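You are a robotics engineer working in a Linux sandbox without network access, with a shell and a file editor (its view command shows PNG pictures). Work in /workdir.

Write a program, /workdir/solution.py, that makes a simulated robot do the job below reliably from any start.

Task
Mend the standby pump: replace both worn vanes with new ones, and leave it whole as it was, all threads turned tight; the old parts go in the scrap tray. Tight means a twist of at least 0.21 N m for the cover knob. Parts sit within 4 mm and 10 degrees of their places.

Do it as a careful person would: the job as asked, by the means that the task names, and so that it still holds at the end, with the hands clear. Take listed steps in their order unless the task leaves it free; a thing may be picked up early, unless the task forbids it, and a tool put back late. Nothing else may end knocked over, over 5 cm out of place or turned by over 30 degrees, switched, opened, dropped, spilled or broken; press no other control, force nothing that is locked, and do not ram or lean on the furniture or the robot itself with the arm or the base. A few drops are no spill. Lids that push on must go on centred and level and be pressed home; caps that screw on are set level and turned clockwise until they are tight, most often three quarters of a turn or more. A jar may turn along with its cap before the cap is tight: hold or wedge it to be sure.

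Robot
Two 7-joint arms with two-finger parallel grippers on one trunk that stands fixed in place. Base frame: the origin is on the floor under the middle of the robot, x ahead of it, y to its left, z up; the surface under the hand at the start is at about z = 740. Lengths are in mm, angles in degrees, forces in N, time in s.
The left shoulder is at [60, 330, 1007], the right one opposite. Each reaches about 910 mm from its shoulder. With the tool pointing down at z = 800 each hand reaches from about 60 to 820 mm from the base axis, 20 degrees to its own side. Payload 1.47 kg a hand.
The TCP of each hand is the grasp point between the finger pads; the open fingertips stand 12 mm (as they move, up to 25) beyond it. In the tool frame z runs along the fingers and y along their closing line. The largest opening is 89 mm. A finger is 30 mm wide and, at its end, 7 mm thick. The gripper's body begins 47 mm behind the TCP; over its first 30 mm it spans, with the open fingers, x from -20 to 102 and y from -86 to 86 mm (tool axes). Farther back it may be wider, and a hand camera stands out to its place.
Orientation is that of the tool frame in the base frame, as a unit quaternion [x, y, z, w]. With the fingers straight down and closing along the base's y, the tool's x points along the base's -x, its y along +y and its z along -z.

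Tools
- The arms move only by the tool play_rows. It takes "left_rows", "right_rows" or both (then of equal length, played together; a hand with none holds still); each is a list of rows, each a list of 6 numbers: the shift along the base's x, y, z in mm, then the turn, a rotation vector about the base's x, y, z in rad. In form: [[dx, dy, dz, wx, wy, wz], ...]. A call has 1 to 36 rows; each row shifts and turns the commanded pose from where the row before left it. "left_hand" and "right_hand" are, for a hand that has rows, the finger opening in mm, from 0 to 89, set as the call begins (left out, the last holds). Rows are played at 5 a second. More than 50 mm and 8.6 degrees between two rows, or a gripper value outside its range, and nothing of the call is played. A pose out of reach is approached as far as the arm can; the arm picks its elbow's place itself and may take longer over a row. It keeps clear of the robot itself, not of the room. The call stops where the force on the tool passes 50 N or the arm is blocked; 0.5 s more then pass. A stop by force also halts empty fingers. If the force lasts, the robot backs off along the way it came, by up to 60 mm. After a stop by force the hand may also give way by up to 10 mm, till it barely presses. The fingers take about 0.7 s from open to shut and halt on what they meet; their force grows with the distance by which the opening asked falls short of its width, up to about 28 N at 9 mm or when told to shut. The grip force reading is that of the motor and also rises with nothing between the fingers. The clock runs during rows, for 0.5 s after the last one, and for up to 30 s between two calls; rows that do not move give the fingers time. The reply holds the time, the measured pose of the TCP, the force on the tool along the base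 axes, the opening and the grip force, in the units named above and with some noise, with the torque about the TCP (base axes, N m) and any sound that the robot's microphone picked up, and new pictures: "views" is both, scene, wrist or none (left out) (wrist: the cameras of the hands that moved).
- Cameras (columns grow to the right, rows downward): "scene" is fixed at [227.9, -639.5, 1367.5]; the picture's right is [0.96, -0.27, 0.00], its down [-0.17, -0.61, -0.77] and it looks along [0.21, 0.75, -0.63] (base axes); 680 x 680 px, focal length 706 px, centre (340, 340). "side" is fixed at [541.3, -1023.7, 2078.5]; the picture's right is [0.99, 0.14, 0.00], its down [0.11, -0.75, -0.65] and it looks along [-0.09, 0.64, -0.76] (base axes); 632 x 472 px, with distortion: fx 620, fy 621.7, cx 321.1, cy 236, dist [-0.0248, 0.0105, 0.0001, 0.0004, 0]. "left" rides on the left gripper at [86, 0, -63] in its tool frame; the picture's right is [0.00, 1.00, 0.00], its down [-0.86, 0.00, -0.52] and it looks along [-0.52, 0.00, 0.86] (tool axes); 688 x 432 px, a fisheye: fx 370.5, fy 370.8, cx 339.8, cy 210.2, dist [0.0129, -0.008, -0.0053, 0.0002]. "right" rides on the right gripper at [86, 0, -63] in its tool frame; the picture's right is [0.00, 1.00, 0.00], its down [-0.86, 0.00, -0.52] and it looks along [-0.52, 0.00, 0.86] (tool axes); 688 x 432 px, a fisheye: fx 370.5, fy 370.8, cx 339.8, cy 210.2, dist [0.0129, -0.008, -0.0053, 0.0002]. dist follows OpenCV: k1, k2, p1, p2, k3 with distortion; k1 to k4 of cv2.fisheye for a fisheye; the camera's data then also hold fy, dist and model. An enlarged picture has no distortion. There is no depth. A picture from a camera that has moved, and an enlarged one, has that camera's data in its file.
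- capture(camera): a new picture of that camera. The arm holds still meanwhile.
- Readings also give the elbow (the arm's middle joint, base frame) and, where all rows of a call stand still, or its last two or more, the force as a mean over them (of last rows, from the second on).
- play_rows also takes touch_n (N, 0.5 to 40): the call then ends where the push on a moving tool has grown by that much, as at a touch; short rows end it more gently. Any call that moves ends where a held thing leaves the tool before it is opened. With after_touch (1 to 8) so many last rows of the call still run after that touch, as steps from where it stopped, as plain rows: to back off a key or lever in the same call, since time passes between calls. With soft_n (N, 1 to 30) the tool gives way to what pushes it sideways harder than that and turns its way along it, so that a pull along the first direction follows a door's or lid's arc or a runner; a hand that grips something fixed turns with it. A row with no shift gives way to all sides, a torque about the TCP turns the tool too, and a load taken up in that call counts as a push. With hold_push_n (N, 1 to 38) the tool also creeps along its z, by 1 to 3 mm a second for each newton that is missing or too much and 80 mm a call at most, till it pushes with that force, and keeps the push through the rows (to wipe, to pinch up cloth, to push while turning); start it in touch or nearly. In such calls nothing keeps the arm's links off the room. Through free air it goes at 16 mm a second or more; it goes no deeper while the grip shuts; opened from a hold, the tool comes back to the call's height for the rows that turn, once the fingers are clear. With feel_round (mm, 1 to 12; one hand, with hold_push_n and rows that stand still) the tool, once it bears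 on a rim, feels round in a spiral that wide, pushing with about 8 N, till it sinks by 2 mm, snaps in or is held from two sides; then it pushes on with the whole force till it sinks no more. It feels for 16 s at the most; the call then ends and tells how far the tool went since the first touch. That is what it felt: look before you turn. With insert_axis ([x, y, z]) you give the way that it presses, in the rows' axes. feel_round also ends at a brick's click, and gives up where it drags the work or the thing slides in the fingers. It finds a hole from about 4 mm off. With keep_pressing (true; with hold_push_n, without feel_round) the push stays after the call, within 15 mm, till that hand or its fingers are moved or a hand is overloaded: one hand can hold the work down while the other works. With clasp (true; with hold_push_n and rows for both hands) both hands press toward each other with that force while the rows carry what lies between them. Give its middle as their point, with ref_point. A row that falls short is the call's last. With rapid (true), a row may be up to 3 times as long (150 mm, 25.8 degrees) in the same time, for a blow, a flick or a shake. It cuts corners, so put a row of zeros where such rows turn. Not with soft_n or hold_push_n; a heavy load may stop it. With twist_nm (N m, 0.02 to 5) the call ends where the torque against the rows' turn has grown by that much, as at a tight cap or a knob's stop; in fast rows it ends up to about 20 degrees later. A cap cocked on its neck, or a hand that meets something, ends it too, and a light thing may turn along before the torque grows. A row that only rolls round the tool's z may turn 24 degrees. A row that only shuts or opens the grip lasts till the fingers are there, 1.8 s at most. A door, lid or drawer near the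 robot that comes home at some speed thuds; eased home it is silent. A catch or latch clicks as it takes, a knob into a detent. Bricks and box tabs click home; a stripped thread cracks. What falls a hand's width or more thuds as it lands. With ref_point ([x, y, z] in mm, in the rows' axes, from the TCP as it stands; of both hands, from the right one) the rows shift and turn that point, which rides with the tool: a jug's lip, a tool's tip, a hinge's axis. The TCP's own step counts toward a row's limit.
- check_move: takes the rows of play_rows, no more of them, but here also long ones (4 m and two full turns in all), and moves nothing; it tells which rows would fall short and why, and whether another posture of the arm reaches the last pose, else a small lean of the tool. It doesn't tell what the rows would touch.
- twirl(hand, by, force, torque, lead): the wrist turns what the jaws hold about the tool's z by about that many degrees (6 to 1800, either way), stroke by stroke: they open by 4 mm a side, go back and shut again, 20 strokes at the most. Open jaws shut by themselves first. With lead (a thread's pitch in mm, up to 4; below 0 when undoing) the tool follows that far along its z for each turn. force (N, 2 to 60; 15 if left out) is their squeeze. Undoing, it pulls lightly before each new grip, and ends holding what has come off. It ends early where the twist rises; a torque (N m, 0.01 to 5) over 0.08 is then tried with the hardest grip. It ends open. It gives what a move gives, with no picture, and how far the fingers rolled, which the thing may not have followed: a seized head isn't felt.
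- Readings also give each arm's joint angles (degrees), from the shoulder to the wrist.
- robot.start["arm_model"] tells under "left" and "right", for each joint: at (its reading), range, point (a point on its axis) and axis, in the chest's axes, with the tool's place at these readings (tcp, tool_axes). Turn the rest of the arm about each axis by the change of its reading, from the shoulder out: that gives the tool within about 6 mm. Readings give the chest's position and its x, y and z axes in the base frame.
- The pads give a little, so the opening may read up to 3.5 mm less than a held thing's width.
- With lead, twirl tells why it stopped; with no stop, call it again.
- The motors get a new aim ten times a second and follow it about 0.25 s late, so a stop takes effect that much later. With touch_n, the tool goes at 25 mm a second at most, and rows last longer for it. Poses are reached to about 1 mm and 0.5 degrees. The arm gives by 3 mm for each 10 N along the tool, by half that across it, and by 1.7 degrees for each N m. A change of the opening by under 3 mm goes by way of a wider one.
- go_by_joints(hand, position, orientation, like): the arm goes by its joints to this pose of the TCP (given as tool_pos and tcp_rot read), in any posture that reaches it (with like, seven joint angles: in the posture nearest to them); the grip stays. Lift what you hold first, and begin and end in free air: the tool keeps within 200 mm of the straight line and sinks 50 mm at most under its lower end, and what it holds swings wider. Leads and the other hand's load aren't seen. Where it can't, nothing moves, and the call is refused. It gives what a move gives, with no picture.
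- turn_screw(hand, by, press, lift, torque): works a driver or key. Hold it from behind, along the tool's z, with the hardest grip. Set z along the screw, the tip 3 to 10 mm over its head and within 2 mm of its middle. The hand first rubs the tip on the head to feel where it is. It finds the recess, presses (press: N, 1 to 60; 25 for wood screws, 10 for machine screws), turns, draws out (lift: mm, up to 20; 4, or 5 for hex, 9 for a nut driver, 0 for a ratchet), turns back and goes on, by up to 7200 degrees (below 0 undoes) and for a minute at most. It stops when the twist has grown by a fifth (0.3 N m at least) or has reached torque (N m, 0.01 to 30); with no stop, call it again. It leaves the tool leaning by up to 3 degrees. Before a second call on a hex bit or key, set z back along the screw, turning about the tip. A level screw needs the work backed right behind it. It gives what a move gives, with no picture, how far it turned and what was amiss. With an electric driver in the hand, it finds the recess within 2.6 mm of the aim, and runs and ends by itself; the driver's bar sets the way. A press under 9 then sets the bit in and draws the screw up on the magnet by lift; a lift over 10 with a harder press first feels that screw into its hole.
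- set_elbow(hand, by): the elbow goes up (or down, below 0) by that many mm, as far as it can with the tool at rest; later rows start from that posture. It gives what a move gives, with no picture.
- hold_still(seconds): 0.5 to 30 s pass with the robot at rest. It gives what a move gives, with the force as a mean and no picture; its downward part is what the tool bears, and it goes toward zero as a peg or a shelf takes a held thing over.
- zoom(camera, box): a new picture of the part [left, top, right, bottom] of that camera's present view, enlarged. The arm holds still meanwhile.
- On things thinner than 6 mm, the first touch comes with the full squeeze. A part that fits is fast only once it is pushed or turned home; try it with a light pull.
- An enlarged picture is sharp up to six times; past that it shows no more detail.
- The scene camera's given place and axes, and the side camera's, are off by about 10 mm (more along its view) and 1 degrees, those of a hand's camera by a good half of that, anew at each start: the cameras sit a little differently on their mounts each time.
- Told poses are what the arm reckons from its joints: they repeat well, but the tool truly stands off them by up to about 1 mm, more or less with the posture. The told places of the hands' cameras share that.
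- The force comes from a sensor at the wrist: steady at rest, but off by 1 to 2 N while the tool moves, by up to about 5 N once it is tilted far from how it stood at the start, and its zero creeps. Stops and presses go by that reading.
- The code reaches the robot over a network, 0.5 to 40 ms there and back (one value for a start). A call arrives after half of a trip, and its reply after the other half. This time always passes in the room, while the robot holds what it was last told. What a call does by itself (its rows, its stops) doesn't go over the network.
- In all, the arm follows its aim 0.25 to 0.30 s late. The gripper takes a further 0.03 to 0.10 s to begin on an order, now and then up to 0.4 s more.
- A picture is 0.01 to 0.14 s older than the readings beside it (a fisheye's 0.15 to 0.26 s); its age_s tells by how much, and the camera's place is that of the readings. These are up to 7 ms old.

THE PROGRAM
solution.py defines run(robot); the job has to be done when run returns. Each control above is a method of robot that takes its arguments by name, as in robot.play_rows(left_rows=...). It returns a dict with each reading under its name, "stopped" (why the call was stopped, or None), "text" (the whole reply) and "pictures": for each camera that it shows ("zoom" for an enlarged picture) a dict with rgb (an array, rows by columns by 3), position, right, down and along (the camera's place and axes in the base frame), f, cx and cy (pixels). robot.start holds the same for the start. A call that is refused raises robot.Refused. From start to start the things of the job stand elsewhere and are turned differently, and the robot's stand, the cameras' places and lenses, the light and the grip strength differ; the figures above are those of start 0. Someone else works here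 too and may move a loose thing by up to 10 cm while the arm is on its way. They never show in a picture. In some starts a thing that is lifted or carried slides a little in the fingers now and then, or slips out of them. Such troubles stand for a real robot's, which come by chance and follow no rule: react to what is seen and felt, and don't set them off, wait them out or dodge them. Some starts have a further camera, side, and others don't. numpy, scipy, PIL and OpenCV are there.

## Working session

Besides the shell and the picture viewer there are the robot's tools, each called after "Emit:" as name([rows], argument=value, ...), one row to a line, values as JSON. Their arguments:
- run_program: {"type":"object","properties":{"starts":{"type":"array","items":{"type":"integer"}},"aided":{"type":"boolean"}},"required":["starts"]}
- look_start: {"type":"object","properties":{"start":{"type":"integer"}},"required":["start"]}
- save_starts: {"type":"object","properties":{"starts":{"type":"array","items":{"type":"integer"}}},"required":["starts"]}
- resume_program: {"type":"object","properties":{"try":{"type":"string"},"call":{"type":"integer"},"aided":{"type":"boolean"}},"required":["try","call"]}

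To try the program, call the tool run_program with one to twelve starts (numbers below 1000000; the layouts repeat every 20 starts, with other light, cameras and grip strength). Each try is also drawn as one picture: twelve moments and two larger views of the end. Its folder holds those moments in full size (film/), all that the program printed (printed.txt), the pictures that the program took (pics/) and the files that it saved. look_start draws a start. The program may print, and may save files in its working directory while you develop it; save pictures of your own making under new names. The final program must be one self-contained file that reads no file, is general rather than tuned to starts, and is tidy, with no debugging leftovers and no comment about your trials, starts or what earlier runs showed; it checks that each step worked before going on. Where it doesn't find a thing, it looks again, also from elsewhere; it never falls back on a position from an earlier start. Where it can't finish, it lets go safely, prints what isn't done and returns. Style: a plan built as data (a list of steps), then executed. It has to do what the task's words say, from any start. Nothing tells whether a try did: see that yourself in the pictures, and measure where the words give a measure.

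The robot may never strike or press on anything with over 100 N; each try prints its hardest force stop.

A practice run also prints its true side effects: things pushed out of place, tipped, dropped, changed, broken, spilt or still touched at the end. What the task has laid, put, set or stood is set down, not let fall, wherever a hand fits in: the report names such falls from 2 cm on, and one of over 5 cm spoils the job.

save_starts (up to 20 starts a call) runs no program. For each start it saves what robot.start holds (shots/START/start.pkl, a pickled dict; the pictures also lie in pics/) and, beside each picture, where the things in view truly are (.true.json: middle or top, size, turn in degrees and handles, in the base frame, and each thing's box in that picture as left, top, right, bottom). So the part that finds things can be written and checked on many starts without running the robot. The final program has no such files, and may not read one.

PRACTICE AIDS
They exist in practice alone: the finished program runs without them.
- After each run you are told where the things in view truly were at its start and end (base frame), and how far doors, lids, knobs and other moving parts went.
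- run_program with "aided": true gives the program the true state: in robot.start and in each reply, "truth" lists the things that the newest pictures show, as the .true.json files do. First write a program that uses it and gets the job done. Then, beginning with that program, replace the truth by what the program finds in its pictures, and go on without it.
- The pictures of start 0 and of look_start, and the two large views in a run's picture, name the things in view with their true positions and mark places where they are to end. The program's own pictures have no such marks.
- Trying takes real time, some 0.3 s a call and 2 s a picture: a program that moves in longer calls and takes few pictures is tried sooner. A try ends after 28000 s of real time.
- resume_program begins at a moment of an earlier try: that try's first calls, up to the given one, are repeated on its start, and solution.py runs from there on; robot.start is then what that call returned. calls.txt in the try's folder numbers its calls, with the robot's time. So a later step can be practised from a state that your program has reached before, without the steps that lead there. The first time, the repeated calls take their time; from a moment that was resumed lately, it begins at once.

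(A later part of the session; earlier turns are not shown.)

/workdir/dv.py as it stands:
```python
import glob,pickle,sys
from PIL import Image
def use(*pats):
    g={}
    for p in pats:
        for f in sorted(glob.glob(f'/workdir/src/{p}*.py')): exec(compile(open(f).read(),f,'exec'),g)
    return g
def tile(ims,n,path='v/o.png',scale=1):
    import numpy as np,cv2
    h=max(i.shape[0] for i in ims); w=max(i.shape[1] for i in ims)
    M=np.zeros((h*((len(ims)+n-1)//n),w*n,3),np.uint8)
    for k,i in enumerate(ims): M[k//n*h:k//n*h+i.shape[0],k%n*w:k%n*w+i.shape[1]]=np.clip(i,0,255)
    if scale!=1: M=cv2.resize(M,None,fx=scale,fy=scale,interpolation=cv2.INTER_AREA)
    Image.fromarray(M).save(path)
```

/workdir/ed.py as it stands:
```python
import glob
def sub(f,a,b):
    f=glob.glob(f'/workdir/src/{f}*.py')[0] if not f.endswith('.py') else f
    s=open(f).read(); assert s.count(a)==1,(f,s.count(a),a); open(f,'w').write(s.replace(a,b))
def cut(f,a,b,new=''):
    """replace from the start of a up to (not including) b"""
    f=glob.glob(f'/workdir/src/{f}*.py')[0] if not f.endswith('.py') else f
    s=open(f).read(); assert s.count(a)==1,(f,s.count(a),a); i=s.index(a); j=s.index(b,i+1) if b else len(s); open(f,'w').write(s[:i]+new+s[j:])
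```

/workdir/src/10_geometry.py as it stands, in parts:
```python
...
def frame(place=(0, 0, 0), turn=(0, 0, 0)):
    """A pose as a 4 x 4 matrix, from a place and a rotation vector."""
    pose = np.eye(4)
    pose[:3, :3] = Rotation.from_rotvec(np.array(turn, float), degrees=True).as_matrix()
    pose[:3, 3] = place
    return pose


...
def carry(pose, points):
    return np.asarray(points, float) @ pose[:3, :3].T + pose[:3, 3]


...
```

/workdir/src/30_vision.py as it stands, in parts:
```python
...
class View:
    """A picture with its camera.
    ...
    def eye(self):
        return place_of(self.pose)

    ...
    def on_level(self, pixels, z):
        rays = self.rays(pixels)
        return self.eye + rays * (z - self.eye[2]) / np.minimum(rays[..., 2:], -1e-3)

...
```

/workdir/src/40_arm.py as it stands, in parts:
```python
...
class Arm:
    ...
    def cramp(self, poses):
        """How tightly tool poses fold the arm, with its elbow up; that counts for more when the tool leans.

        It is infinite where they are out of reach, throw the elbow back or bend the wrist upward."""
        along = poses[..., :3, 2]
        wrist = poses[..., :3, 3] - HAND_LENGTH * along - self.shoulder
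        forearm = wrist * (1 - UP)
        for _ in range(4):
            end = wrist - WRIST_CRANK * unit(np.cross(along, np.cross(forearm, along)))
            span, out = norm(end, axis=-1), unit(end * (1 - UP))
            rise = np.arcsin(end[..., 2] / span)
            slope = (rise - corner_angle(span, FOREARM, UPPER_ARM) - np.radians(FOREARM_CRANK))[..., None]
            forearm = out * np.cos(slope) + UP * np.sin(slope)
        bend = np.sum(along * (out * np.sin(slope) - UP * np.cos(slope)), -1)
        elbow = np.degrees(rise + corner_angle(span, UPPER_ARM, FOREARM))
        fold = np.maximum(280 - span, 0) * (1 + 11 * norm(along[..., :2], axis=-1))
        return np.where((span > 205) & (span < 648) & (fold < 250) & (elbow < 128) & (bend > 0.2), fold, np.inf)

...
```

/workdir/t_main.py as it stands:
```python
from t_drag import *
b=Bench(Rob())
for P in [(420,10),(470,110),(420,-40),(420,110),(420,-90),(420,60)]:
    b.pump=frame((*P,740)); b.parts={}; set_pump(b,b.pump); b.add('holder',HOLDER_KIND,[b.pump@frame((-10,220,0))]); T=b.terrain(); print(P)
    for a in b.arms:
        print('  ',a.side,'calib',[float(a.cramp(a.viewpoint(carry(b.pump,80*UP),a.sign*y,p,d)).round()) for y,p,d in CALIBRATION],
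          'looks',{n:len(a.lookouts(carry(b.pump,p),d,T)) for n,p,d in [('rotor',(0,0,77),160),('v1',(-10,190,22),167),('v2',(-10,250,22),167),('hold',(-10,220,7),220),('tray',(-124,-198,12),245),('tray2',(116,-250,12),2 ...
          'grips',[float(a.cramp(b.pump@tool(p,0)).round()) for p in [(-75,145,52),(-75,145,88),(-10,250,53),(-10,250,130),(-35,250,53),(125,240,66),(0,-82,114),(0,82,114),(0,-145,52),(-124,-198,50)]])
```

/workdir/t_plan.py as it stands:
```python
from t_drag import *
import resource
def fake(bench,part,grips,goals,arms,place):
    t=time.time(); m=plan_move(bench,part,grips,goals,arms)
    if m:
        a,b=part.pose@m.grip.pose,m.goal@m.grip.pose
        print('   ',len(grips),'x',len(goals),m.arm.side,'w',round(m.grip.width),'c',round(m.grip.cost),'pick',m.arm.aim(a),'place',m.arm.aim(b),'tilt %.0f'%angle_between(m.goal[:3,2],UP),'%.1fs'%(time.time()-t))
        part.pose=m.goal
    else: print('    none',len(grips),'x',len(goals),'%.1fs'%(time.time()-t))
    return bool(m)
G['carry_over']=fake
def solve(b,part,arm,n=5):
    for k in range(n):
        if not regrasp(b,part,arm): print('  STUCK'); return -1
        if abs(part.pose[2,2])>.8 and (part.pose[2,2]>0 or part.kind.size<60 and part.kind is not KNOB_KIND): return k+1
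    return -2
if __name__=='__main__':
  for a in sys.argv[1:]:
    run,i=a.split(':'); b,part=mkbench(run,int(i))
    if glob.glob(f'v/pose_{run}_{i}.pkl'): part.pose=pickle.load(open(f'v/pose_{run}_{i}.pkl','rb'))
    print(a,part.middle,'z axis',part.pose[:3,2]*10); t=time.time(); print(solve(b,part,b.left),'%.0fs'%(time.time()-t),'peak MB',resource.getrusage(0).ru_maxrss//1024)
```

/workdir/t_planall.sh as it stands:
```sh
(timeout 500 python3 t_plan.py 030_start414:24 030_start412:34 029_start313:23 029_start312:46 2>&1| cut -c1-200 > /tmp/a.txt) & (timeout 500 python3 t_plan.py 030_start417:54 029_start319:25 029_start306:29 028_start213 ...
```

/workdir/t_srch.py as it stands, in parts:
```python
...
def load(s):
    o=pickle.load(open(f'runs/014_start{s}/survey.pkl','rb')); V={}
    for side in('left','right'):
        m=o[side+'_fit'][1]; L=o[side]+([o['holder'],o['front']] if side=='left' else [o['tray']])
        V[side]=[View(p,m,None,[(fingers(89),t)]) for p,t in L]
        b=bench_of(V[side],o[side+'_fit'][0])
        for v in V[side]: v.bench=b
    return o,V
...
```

```bash
cd /workdir && python3 - <<'E'
from dv import *
ims=[]
for s in (12,11,0,14):
    d=pickle.load(open(f'shots/{s}/start.pkl','rb'))
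    p=d['pictures'].get('side') or d['pictures']['scene']; print(s,list(d['pictures']),p['position'])
    ims.append(cv2.resize(p['rgb'],(632,472)) if p['rgb'].shape[0]==472 else cv2.resize(p['rgb'],(472,472)))
tile(ims,2)
E
grep -h "leant\|outside" runs/02[5-9]*/log.txt runs/030*/log.txt | cut -c1-190 | awk '!s[$5 $6 $7]++' | head -20
```

```text
12 ['scene', 'right', 'left', 'side'] [ 352.7 -486.9 1442.8]
  #113 t376.9 31 l [345.2 366.  876.3 178.8  -8.3  31.1] F[-0.5  0.7  0.4] op46.7 J[ 30 -78 -57 181 -84  56  41] {'left_hand': 47} stopped in row 23 (left hand): the arm was blocked (forearm
TROUBLE the left arm was stopped on its way: stopped in row 23 (left hand): the arm was blocked (forearm on something outside); the commanded pose is now the measured one (real 667s)
  #119 t387.1 18 l [334.5 383.2 918.4 163.8   4.   20.1] F[-0.1 -0.4  0.5] op46.7 J[ 39 -86 -57 165 -56  73  10] {'left_hand': 47} stopped in row 12 (left hand): the arm was blocked (forearm
  #120 t388.4 3 l [334.4 383.  918.3 163.8   3.9  20.1] F[-0.1 -0.1  0.2] op46.7   the left forearm leant on something, up to 11 N hardest press of base, trunk or arm so far: 40 N stops so f
  #121 t389.4 go_by_joints l [333.8 381.5 921.3 163.4   3.7  20.3] F[-0.2 -0.1  0.5] op46.7 J[ 38 -85 -56 165 -55  73   9] {'position': [334.4, 383.0, 918.3], 'orientation': [0.974, -0.139, 
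  #122 t392.3 11 l [ 279.6  470.  1096.7  163.2    0.2    0.3] F[-0.1  0.6  0.9] op46.7 J[ 45 -66 -36 127 -34 110  -1]   the left forearm leant on something, up to 8 N hardest press of base,
  #161 t445.9 29 l [323.3 372.5 880.  182.7   5.2  24. ] F[-0.1  0.   0.3] op47.7 J[ 22 -81 -57 178 -63  57  25] {'left_hand': 47} stopped in row 22 (left hand): the arm was blocked (forearm
  #163 t448.7 12 l [318.2 384.3 899.9 183.3   4.2  21.9] F[-0.4  0.2 -0.1] op47.7 J[ 23 -82 -52 175 -56  63  24]  stopped in row 3 (left hand): the arm was blocked (forearm on something outs
  #164 t450.0 3 l [318.4 384.2 900.  183.3   4.2  21.9] F[ 0.4 -0.2  0.3] op47.7   the left forearm leant on something, up to 9 N hardest press of base, trunk or arm so far: 40 N stops so fa
  #165 t452.5 go_by_joints l [318.5 384.3 899.7 183.2   4.1  21.9] F[-0.2  0.   0.3] op47.7 J[-29 -62  15 178  32  47 -35] {'position': [318.4, 384.2, 900.0], 'orientation': [0.981, 0.028, 0
  #170 t461.4 20 l [315.2 400.  943.7 169.1   4.1  22.3] F[ 0.2 -0.2  0.5] op47.7 J[ 24 -83 -47 167 -44  69   3] {'left_hand': 47} stopped in row 11 (left hand): the arm was blocked (forearm
  #213 t519.9 29 l [312.8 373.4 876.2 183.3   6.4  24.3] F[-0.5  0.1  0.5] op46.7 J[ 14 -81 -55 181 -57  55  19] {'left_hand': 47} stopped in row 22 (left hand): the arm was blocked (forearm
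  #221 t529.0 20 l [304.  411.9 974.4 172.2   3.5  18.1] F[ 0.   0.2 -0.1] op46.7 J[ 41 -93 -44 159 -49  90  17] {'left_hand': 47} stopped in row 10 (left hand): the arm was blocked (upper a
  #222 t530.4 3 l [304.1 412.3 974.8 172.2   3.5  18.2] F[0. 0. 0.] op46.7   the left upper arm leant on something, up to 8 N hardest press of base, trunk or arm so far: 40 N stops so far: 8
  #223 t532.1 go_by_joints l [310.2 410.9 985.9 172.    3.2  18.1] F[0.2 0.  0.1] op46.7 J[ 42 -90 -43 157 -47  88  17] {'position': [304.1, 412.3, 974.8], 'orientation': [0.985, -0.067, 0.1
  #255 t586.5 32 l [305.4 384.7 915.1 111.1   5.3  27.1] F[ 0.3 -0.9 -0.2] op47.4 J[ 40 -85 -66 156 -41  82 -51] {'left_hand': 47} stopped in row 21 (left hand): the arm was blocked (forearm
  #257 t588.8 go_by_joints l [305.4 384.1 918.3 110.6   4.9  27.1] F[ 0.3 -0.5  0.2] op47.4 J[ 40 -84 -65 156 -40  82 -52] {'position': [305.4, 384.7, 915.4], 'orientation': [0.801, -0.549, 
  #258 t592.0 11 l [ 280.5  470.1 1097.1  110.5    0.1    0.3] F[-0.3  0.5  0.2] op47.4 J[ 44 -65 -36 127 -34 109 -55]   the left forearm leant on something, up to 14 N hardest press of base
  #264 t596.5 23 l [294.8 405.4 957.5 133.1   3.6  20.7] F[0.3 0.1 0.1] op47.4 J[ 30 -82 -51 157 -36  81 -34] {'left_hand': 47} stopped in row 12 (left hand): the arm was blocked (forearm on
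  #265 t597.9 3 l [294.8 405.3 957.5 133.    3.5  20.8] F[ 0.3 -0.1  0.1] op47.4   the left forearm leant on something, up to 6 N hardest press of base, trunk or arm so far: 40 N stops so faTraceback (most recent call last):
  File "<stdin>", line 6, in <module>
NameError: name 'cv2' is not defined
```

View /workdir/v/o.png

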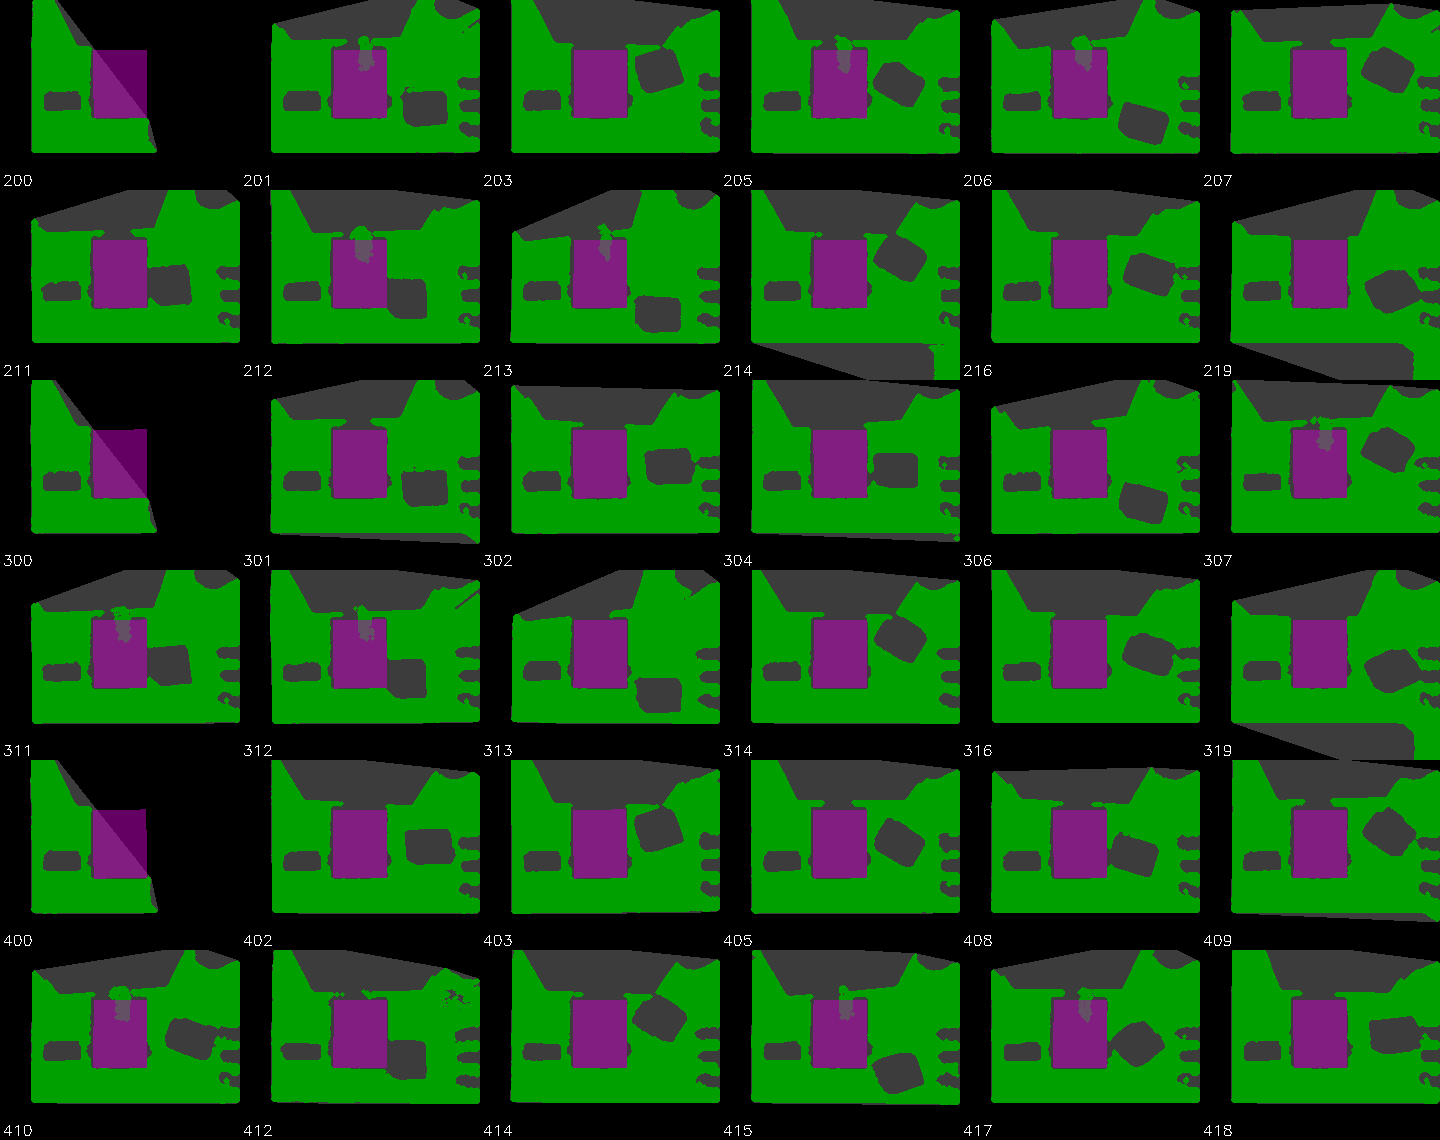

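```bash
cd /workdir && cat t_post2.py | head -30; python3 - <<'E'
from t_drag import *
ims=[]
for s in (12,11,0,14):
    d=pickle.load(open(f'shots/{s}/start.pkl','rb'))
    p=d['pictures'].get('side') or d['pictures']['scene']; print(s,list(d['pictures']),p['position'])
    ims.append(cv2.resize(p['rgb'],(632,472)) if p['rgb'].shape[0]==472 else cv2.resize(p['rgb'],(472,472)))
tile(ims,2)
M=d['arm_model']['left']; print(type(M), M.keys() if hasattr(M,'keys') else M)
E
```

```text
from t_post import *
def posture(side,poses):
    S=np.array([60,330 if side=='left' else -330,1007])
    z=poses[...,:3,2]; wrist=poses[...,:3,3]-247*z-S
    fore=unit(wrist*(1-UP))
    for _ in range(4):
        end=wrist-76*unit(fore-np.sum(fore*z,-1,keepdims=True)*z)
        span=norm(end,axis=-1,keepdims=True); out=unit(end*(1-UP))
        slope=np.arcsin(end[...,2:]/span)-np.arccos(np.clip((span**2+351.2**2-297.7**2)/(2*351.2*span),-1,1))-np.radians(12.75)
        fore=out*np.cos(slope)+UP*np.sin(slope)
    bend=np.sum(z*(out*np.sin(slope)-UP*np.cos(slope)),-1)
    return span[...,0],np.degrees(np.arcsin(bend)),np.degrees(np.arccos(np.sum(fore*z,-1)))
if __name__=='__main__':
  B=np.array([posture('left' if r[-1][0][1]>0 else 'right',pose_at(r[-2])) for r in R])
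  J=np.array([r[-3] for r in R]); sp=np.array([norm(r[-1][4]-r[-1][0]) for r in R]); main=np.array([r[10][:3] in('022','023') or (r[10][:3]=='028' and int(r[11])<45) for r in R])
  ok=abs(J[:,2])<15
  print('span err',np.percentile((B[:,0]-sp)[ok],[0,5,50,95,100]),'j6 err',np.percentile((B[:,2]-J[:,5])[ok],[0,5,50,95,100]))
  print('span n nmain j4 elbowx(min,5,50) |j3| blocked')
  for lo in range(60,420,20):
    k=(B[:,0]>=lo)&(B[:,0]<lo+20)
    if k.any(): print(lo,k.sum(),(k&main).sum(),np.percentile(J[k,3],[0,50,100]),np.percentile(A[k,4],[0,5,50]),np.percentile(abs(J[k,2]),[50,100]),A[k,7].sum())
  print('bend n nmain j6 j5')
  for lo in range(-60,40,5):
    k=(B[:,1]>=lo)&(B[:,1]<lo+5)
    if k.any(): print(lo,k.sum(),(k&main).sum(),np.percentile(J[k,5],[0,50,100]),np.percentile(abs(J[k,4]),[0,50,100]),A[k,7].sum())
12 ['scene', 'right', 'left', 'side'] [ 352.7 -486.9 1442.8]
11 ['scene', 'right', 'left', 'side'] [ 744.   529.3 1545.1]
0 ['scene', 'right', 'left', 'side'] [  541.3 -1023.7  2078.5]
14 ['scene', 'right', 'left', 'side'] [  20.8   86.1 2057.1]
<class 'dict'> dict_keys(['at', 'range', 'point', 'axis', 'slides', 'tcp', 'tool_axes'])
```

View /workdir/v/o.png

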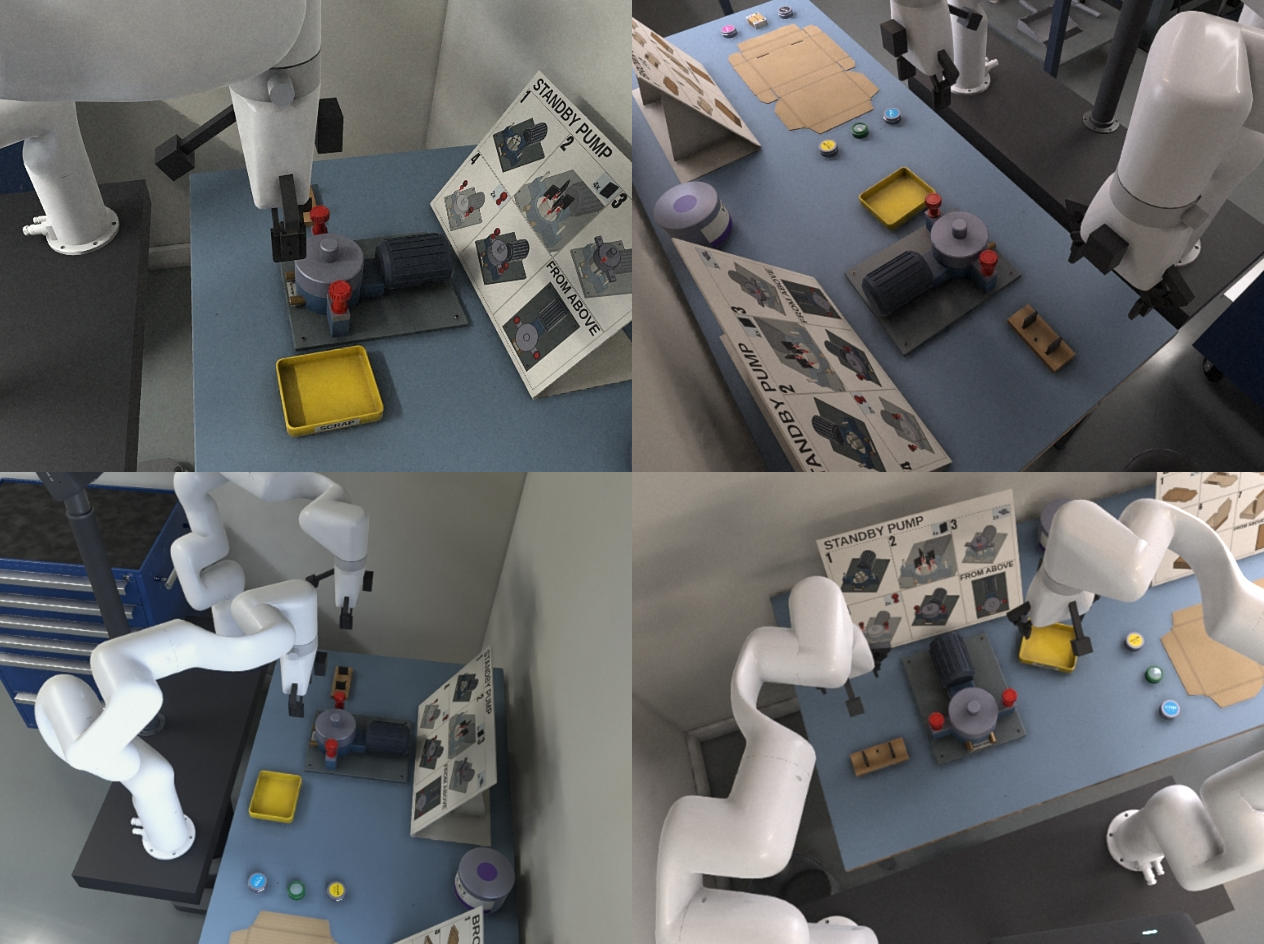

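```bash
cd /workdir && head -20 t_post.py; python3 - <<'E'
from t_drag import *
d=pickle.load(open('shots/12/start.pkl','rb')); v=View(d['pictures']['side']); print('wall foot',v.on_level([[165,264],[180,262]],0))
M=d['arm_model']['left']
def fk(J):
    P=np.eye(4); out=[]
    for j,a,p,ax in zip(J,M['at'],M['point'],M['axis']):
        out.append(carry(P,p)+(0,0,1007)); P=P@frame(p)@frame(turn=np.array(ax)*(j-a))@frame(-np.array(p))
    return np.array(out),carry(P,M['tcp'])+(0,0,1007)
print(*fk([17,-66,-101,170,-23,37,-176]),sep='\n'); print(fk([30,-78,-57,181,-84,56,41])[0][3])
E
```

```text
from dv import *
import re
globals().update(use('00','10','2','30','40'))
np.set_printoptions(precision=0,suppress=True,linewidth=200)
AM=pickle.load(open('shots/6/start.pkl','rb'))['arm_model']
def fk(side,J):
    m=AM[side]; T=np.eye(4); pts=[]
    for q,a,p,ax in zip(J,m['at'],m['point'],m['axis']):
        pts.append(carry(T,p)); T=T@frame(p)@frame(turn=unit(np.array(ax))*(q-a))@frame(-np.array(p))
    return np.array(pts+[carry(T,m['tcp'])])+(0,0,1007)
R=[]
for f in glob.glob('runs/02[2-9]*/log.txt'):
    for l in open(f):
        m=re.match(r'  #(\d+) t\S+ \S+ ([lr]) \[([^]]*)\].* J\[([^]]*)\]',l)
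        if m:
            side='left' if m.group(2)=='l' else 'right'; st=np.array(m.group(3).split(),float); J=np.array(m.group(4).split(),float)
            P=pose_at(st); S=np.array([60,330 if side=='left' else -330,1007]); W=carry(P,(0,0,-247)); pts=fk(side,J)
            R.append((norm(W-S),norm((W-S)[:2]),J[3],pts[3][2],pts[3][0],J[5],norm(st[4:]),'blocked' in l,pts[4][2],abs(J[0]),f[5:-8],m.group(1),J,st,pts))
A=np.array([r[:10] for r in R],float)
if __name__=='__main__':
wall foot [[ 64.4 978.    0. ]
 [116.7 978.3   0. ]]
[[  60.   330.  1007. ]
 [  60.   330.  1007. ]
 [-196.   408.3 1126.2]
 [-184.8  458.8 1117. ]
 [ 127.   502.8  961.6]
 [ 127.   502.8  961.6]
 [ 238.1  493.2  909.2]]
[325.2 397.  834.3]
[-161.   508.5 1095.9]
```

```bash
cd /workdir && python3 - <<'E'
from ed import *
sub('40','''        return np.where((span > 205) & (span < 648) & (fold < 250) & (elbow < 128) & (bend > 0.2), fold, np.inf)''',
'''        return np.where((span > 205) & (span < 648) & (end[..., 0] > 90) & (fold < 250) & (elbow < 128) & (bend > 0.2), fold, np.inf)''')
E
python3 t_main.py | cut -c1-330; bash t_planall.sh | cut -c1-170
```

```text
(420, 10)
   left calib [0.0, 0.0, 0.0, 0.0, 0.0, 0.0] looks {'rotor': 5, 'v1': 5, 'v2': 5, 'hold': 5, 'tray': 5, 'tray2': 1, 'lk': 5, 0: 5, 1: 5, 2: 5, 3: 5, 4: 1, 5: 5, 6: 1} grips [20.0, 13.0, 0.0, 0.0, 21.0, 0.0, 0.0, 0.0, 0.0, 0.0]
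   right calib [0.0, 0.0, 0.0, 0.0, 0.0, 0.0] looks {'rotor': 5, 'v1': 5, 'v2': 5, 'hold': 3, 'tray': 5, 'tray2': 5, 'lk': 5, 0: 5, 1: 5, 2: 5, 3: 1, 4: 5, 5: 1, 6: 5} grips [0.0, 0.0, 0.0, 0.0, 0.0, inf, 0.0, 0.0, 0.0, inf]
(470, 110)
   left calib [0.0, 0.0, 0.0, 0.0, 0.0, 0.0] looks {'rotor': 5, 'v1': 5, 'v2': 5, 'hold': 5, 'tray': 5, 'tray2': 2, 'lk': 5, 0: 5, 1: 5, 2: 5, 3: 5, 4: 2, 5: 5, 6: 1} grips [11.0, 4.0, 0.0, 0.0, 0.0, 0.0, 0.0, 0.0, 0.0, 0.0]
   right calib [0.0, 0.0, 0.0, 0.0, 0.0, 0.0] looks {'rotor': 5, 'v1': 0, 'v2': 0, 'hold': 0, 'tray': 5, 'tray2': 4, 'lk': 5, 0: 4, 1: 2, 2: 5, 3: 0, 4: 5, 5: 0, 6: 5} grips [0.0, 0.0, inf, inf, inf, inf, 0.0, 0.0, 0.0, 0.0]
(420, -40)
   left calib [0.0, 0.0, 0.0, 0.0, 0.0, 0.0] looks {'rotor': 5, 'v1': 5, 'v2': 5, 'hold': 5, 'tray': 5, 'tray2': 0, 'lk': 5, 0: 5, 1: 5, 2: 5, 3: 5, 4: 1, 5: 5, 6: 0} grips [0.0, 0.0, 0.0, 0.0, 8.0, 0.0, 0.0, 0.0, 0.0, 0.0]
   right calib [0.0, 0.0, 0.0, 0.0, 0.0, 0.0] looks {'rotor': 5, 'v1': 5, 'v2': 5, 'hold': 5, 'tray': 4, 'tray2': 5, 'lk': 5, 0: 5, 1: 5, 2: 5, 3: 2, 4: 5, 5: 3, 6: 5} grips [0.0, 0.0, 0.0, 0.0, 0.0, 0.0, 0.0, 0.0, 0.0, inf]
(420, 110)
   left calib [0.0, 0.0, 0.0, 0.0, 0.0, 0.0] looks {'rotor': 5, 'v1': 5, 'v2': 5, 'hold': 5, 'tray': 5, 'tray2': 2, 'lk': 5, 0: 5, 1: 4, 2: 5, 3: 5, 4: 3, 5: 4, 6: 3} grips [59.0, 51.0, 3.0, 0.0, 27.0, 0.0, 0.0, 0.0, 0.0, 0.0]
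   right calib [0.0, 0.0, 0.0, 0.0, 0.0, 0.0] looks {'rotor': 5, 'v1': 1, 'v2': 0, 'hold': 1, 'tray': 5, 'tray2': 5, 'lk': 5, 0: 5, 1: 3, 2: 5, 3: 0, 4: 5, 5: 0, 6: 5} grips [0.0, 0.0, inf, inf, inf, inf, 0.0, 0.0, 0.0, 16.0]
(420, -90)
   left calib [0.0, 0.0, 0.0, 0.0, 0.0, 0.0] looks {'rotor': 5, 'v1': 5, 'v2': 5, 'hold': 5, 'tray': 3, 'tray2': 0, 'lk': 5, 0: 5, 1: 5, 2: 3, 3: 5, 4: 1, 5: 5, 6: 0} grips [0.0, 0.0, 0.0, 0.0, 0.0, 0.0, 0.0, 0.0, 0.0, 0.0]
   right calib [0.0, 0.0, 0.0, 0.0, 0.0, 0.0] looks {'rotor': 5, 'v1': 5, 'v2': 5, 'hold': 5, 'tray': 4, 'tray2': 5, 'lk': 5, 0: 5, 1: 5, 2: 4, 3: 3, 4: 5, 5: 3, 6: 5} grips [0.0, 0.0, 0.0, 0.0, 0.0, 0.0, 0.0, 0.0, 0.0, inf]
(420, 60)
   left calib [0.0, 0.0, 0.0, 0.0, 0.0, 0.0] looks {'rotor': 5, 'v1': 5, 'v2': 5, 'hold': 5, 'tray': 5, 'tray2': 2, 'lk': 5, 0: 5, 1: 4, 2: 5, 3: 5, 4: 3, 5: 4, 6: 1} grips [43.0, 35.0, 3.0, 0.0, 28.0, 0.0, 0.0, 0.0, 0.0, 0.0]
   right calib [0.0, 0.0, 0.0, 0.0, 0.0, 0.0] looks {'rotor': 5, 'v1': 5, 'v2': 1, 'hold': 3, 'tray': 5, 'tray2': 5, 'lk': 5, 0: 5, 1: 3, 2: 5, 3: 1, 4: 5, 5: 1, 6: 5} grips [0.0, 0.0, inf, inf, 0.0, inf, 0.0, 0.0, 0.0, 50.0]
030_start414:24 [252.3  65.  762.3] z axis [ -0.  -0. -10.]
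    none 784 x 72 7.7s
    784 x 1860 left w 32 c 267 pick [251.   44.9 767.  266.5  54.9  -3.4] place [257.2  58.2 774.   75.   40.6 -10.9] tilt 83 9.2s
    346 x 72 right w 32 c 119 pick [ 263.6   82.3  769.3 -105.   -31.9    8.5] place [267.8  56.2 781.5 -45.   35.4  35.3] tilt 0 2.0s
2 23s peak MB 179
030_start412:34 [295.2 180.7 772.7] z axis [ 5.5  1.3 -8.3]
    none 1129 x 588 6.0s
    1129 x 408 right w 11 c 345 pick [ 299.5  135.4  813.4 -153.     0.9  -20.1] place [ 364.1  298.3  820.5 -152.6   -7.7  -21.8] tilt 145 5.3s
    1127 x 588 left w 35 c 300 pick [394.8 365.3 812.8 105.6 -34.4  49.4] place [334.2 406.1 809.2  36.  -54.2 -28.2] tilt 30 7.0s
2 41s peak MB 179
029_start313:23 [573.9 167.5 772.3] z axis [-2.7 -5.  -8.2]
    none 1032 x 960 3.4s
    1032 x 510 left w 11 c 345 pick [538.4 184.1 819.1  88.9 -15.6  16.7] place [474.3 214.9 814.7  90.4 -18.8   9.1] tilt 145 3.0s
    1144 x 960 left w 35 c 300 pick [507.3 160.  817.2 166.2  53.6 -12.5] place [501.8 260.3 822.2 194.7 -58.  -15.2] tilt 30 6.0s
2 36s peak MB 184
029_start312:46 [657.1 299.7 792.7] z axis [-1.9 -9.8 -0. ]
    522 x 1692 left w 28 c 176 pick [650.  263.8 793.6 262.4  42.  -15. ] place [610.5 326.1 807.6  60.8  40.3 -22.5] tilt 0 1.6s
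1 11s peak MB 184
030_start417:54 [413.5 149.9 750.3] z axis [-2.9  8.8  3.7]
    96 x 144 left w 29 c 94 pick [414.7 149.9 769.2 290.2 -11.6  -0.3] place [284.1  95.7 768.7 239.9  49.5 -28.7] tilt 0 0.5s
1 1s peak MB 170
029_start319:25 [550.8  50.1 772.6] z axis [-2.2 -5.2 -8.2]
    none 1091 x 1248 3.1s
    1091 x 594 left w 11 c 345 pick [512.6  68.9 816.4  86.6 -16.5  13.3] place [492.8 137.9 810.9  75.5 -17.9   9.5] tilt 145 3.3s
    none 1141 x 1248 3.4s
    1141 x 592 left w 11 c 345 pick [493.7 127.2 817.6  89.3 -17.3  13.4] place [485.4 137.1 807.7  77.  -19.4   5.1] tilt 145 3.7s
    1148 x 1248 left w 35 c 300 pick [519.6  72.  817.2 166.6  53.7 -12.1] place [530.6 123.8 822.2  15.1  57.9  15.6] tilt 30 4.1s
3 64s peak MB 179
029_start306:29 [619.9 212.2 780.8] z axis [-2.4 -6.9 -6.8]
    none 772 x 1296 2.5s
    772 x 636 left w 11 c 390 pick [580.8 241.6 816.3  75.4 -15.3   8.6] place [533.9 330.2 808.9  77.5  -4.8   1.6] tilt 145 2.7s
    1148 x 1296 left w 35 c 300 pick [570.  270.9 817.2 167.2  53.8 -11.5] place [562.9 363.  822.2 195.7 -57.8 -16.2] tilt 30 4.4s
2 38s peak MB 184
028_start213:34 [ 440.8 -186.   754.7] z axis [9.6 2.5 1.2]
    315 x 72 left w 32 c 149 pick [ 463.7 -180.1  768.9  194.5   -5.5   21.3] place [ 429.2 -188.6  787.2  209.8   30.3  -52.9] tilt 0 2.3s
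1 3s peak MB 184
028_start212:24 [ 649.6 -102.7  754.6] z axis [-4.4  8.9  1.2]
    183 x 72 left w 32 c 236 pick [637.4 -78.2 769.3 116.4 -29.6 -14.7] place [559.4 -72.7 791.   60.2  43.4 -24.9] tilt 0 1.1s
1 2s peak MB 184
```

```bash
cd /workdir; ls; wc -l src/*; cat cfg.py; cat mk.py
```

```text
aided.py
aided_lib.py
cams.py
cfg.py
dev_lib.py
dv.py
e1.py
e2.py
e3.py
e4.py
ed.py
fallback_025.py
lg.sh
log.txt
mk.py
mk.sh
mkdata.py
mkdata_lib.py
mon.txt
pics
runs
sh.sh
shots
show.py
solution.py
src
src_bak1
src_bak2
src_bak3
src_bak4
src_bak5
src_bak6
start0
summ.py
t1.py
t_bare.py
t_bare2.py
t_bare3.py
t_bare4.py
t_cal.py
t_col.py
t_col2.py
t_dims.py
t_drag.py
t_drops.py
t_edge.py
t_edge2.py
t_edge3.py
t_end.py
t_ep.py
t_ep2.py
t_gauge.py
t_main.py
t_miss.py
t_model.py
t_mot.py
t_ov.py
t_plan.py
t_plan2.py
t_planall.sh
t_post.py
t_post2.py
t_post3.py
t_res.py
t_slide.py
t_span.py
t_srch.py
t_stuck.py
t_sup.py
t_tight.py
t_tone.py
t_tone2.py
t_up.py
util.py
v
x
   10 src/00_head.py
  191 src/10_geometry.py
   58 src/20_model.py
   73 src/25_kinds.py
  365 src/30_vision.py
  242 src/40_arm.py
  173 src/50_bench.py
  342 src/60_moves.py
  349 src/70_job.py
 1803 total
import sys,json,subprocess
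cfg=eval('dict('+(sys.argv[1] if len(sys.argv)>1 else '')+')')
if cfg.get('resume'):
    import pickle,re
    out=[]
    for a in cfg['resume'].split():
        run,k=a.split(':'); p=f'/workdir/runs/{run}/state{k}.pkl'; n=pickle.load(open(p,'rb'))['n']
        line=next(l for l in open(f'/workdir/runs/{run}/calls.txt') if re.match(rf'\s*{n}\b',l))
        print(run,'call',n,'|',line[:90].strip()); out.append((p,float(re.search(r'(\d+\.\d+)',line).group(1))))
    cfg['resume']=out
subprocess.run(['python3','/workdir/mk.py','/workdir/x/dev.py'])
s=open('/workdir/solution.py').read()
import re
s=re.sub(r"CFG = json.load.*",lambda m:'CFG = '+repr(cfg),s); open('/workdir/solution.py','w').write(s)
compile(s,'s','exec')
import sys,glob
src='\n\n'.join(open(f).read() for f in sorted(glob.glob('/workdir/src/*.py')))
for t in sys.argv[1:]: src+='\n\n'+open(t).read()
open('/workdir/solution.py','w').write(src)
```

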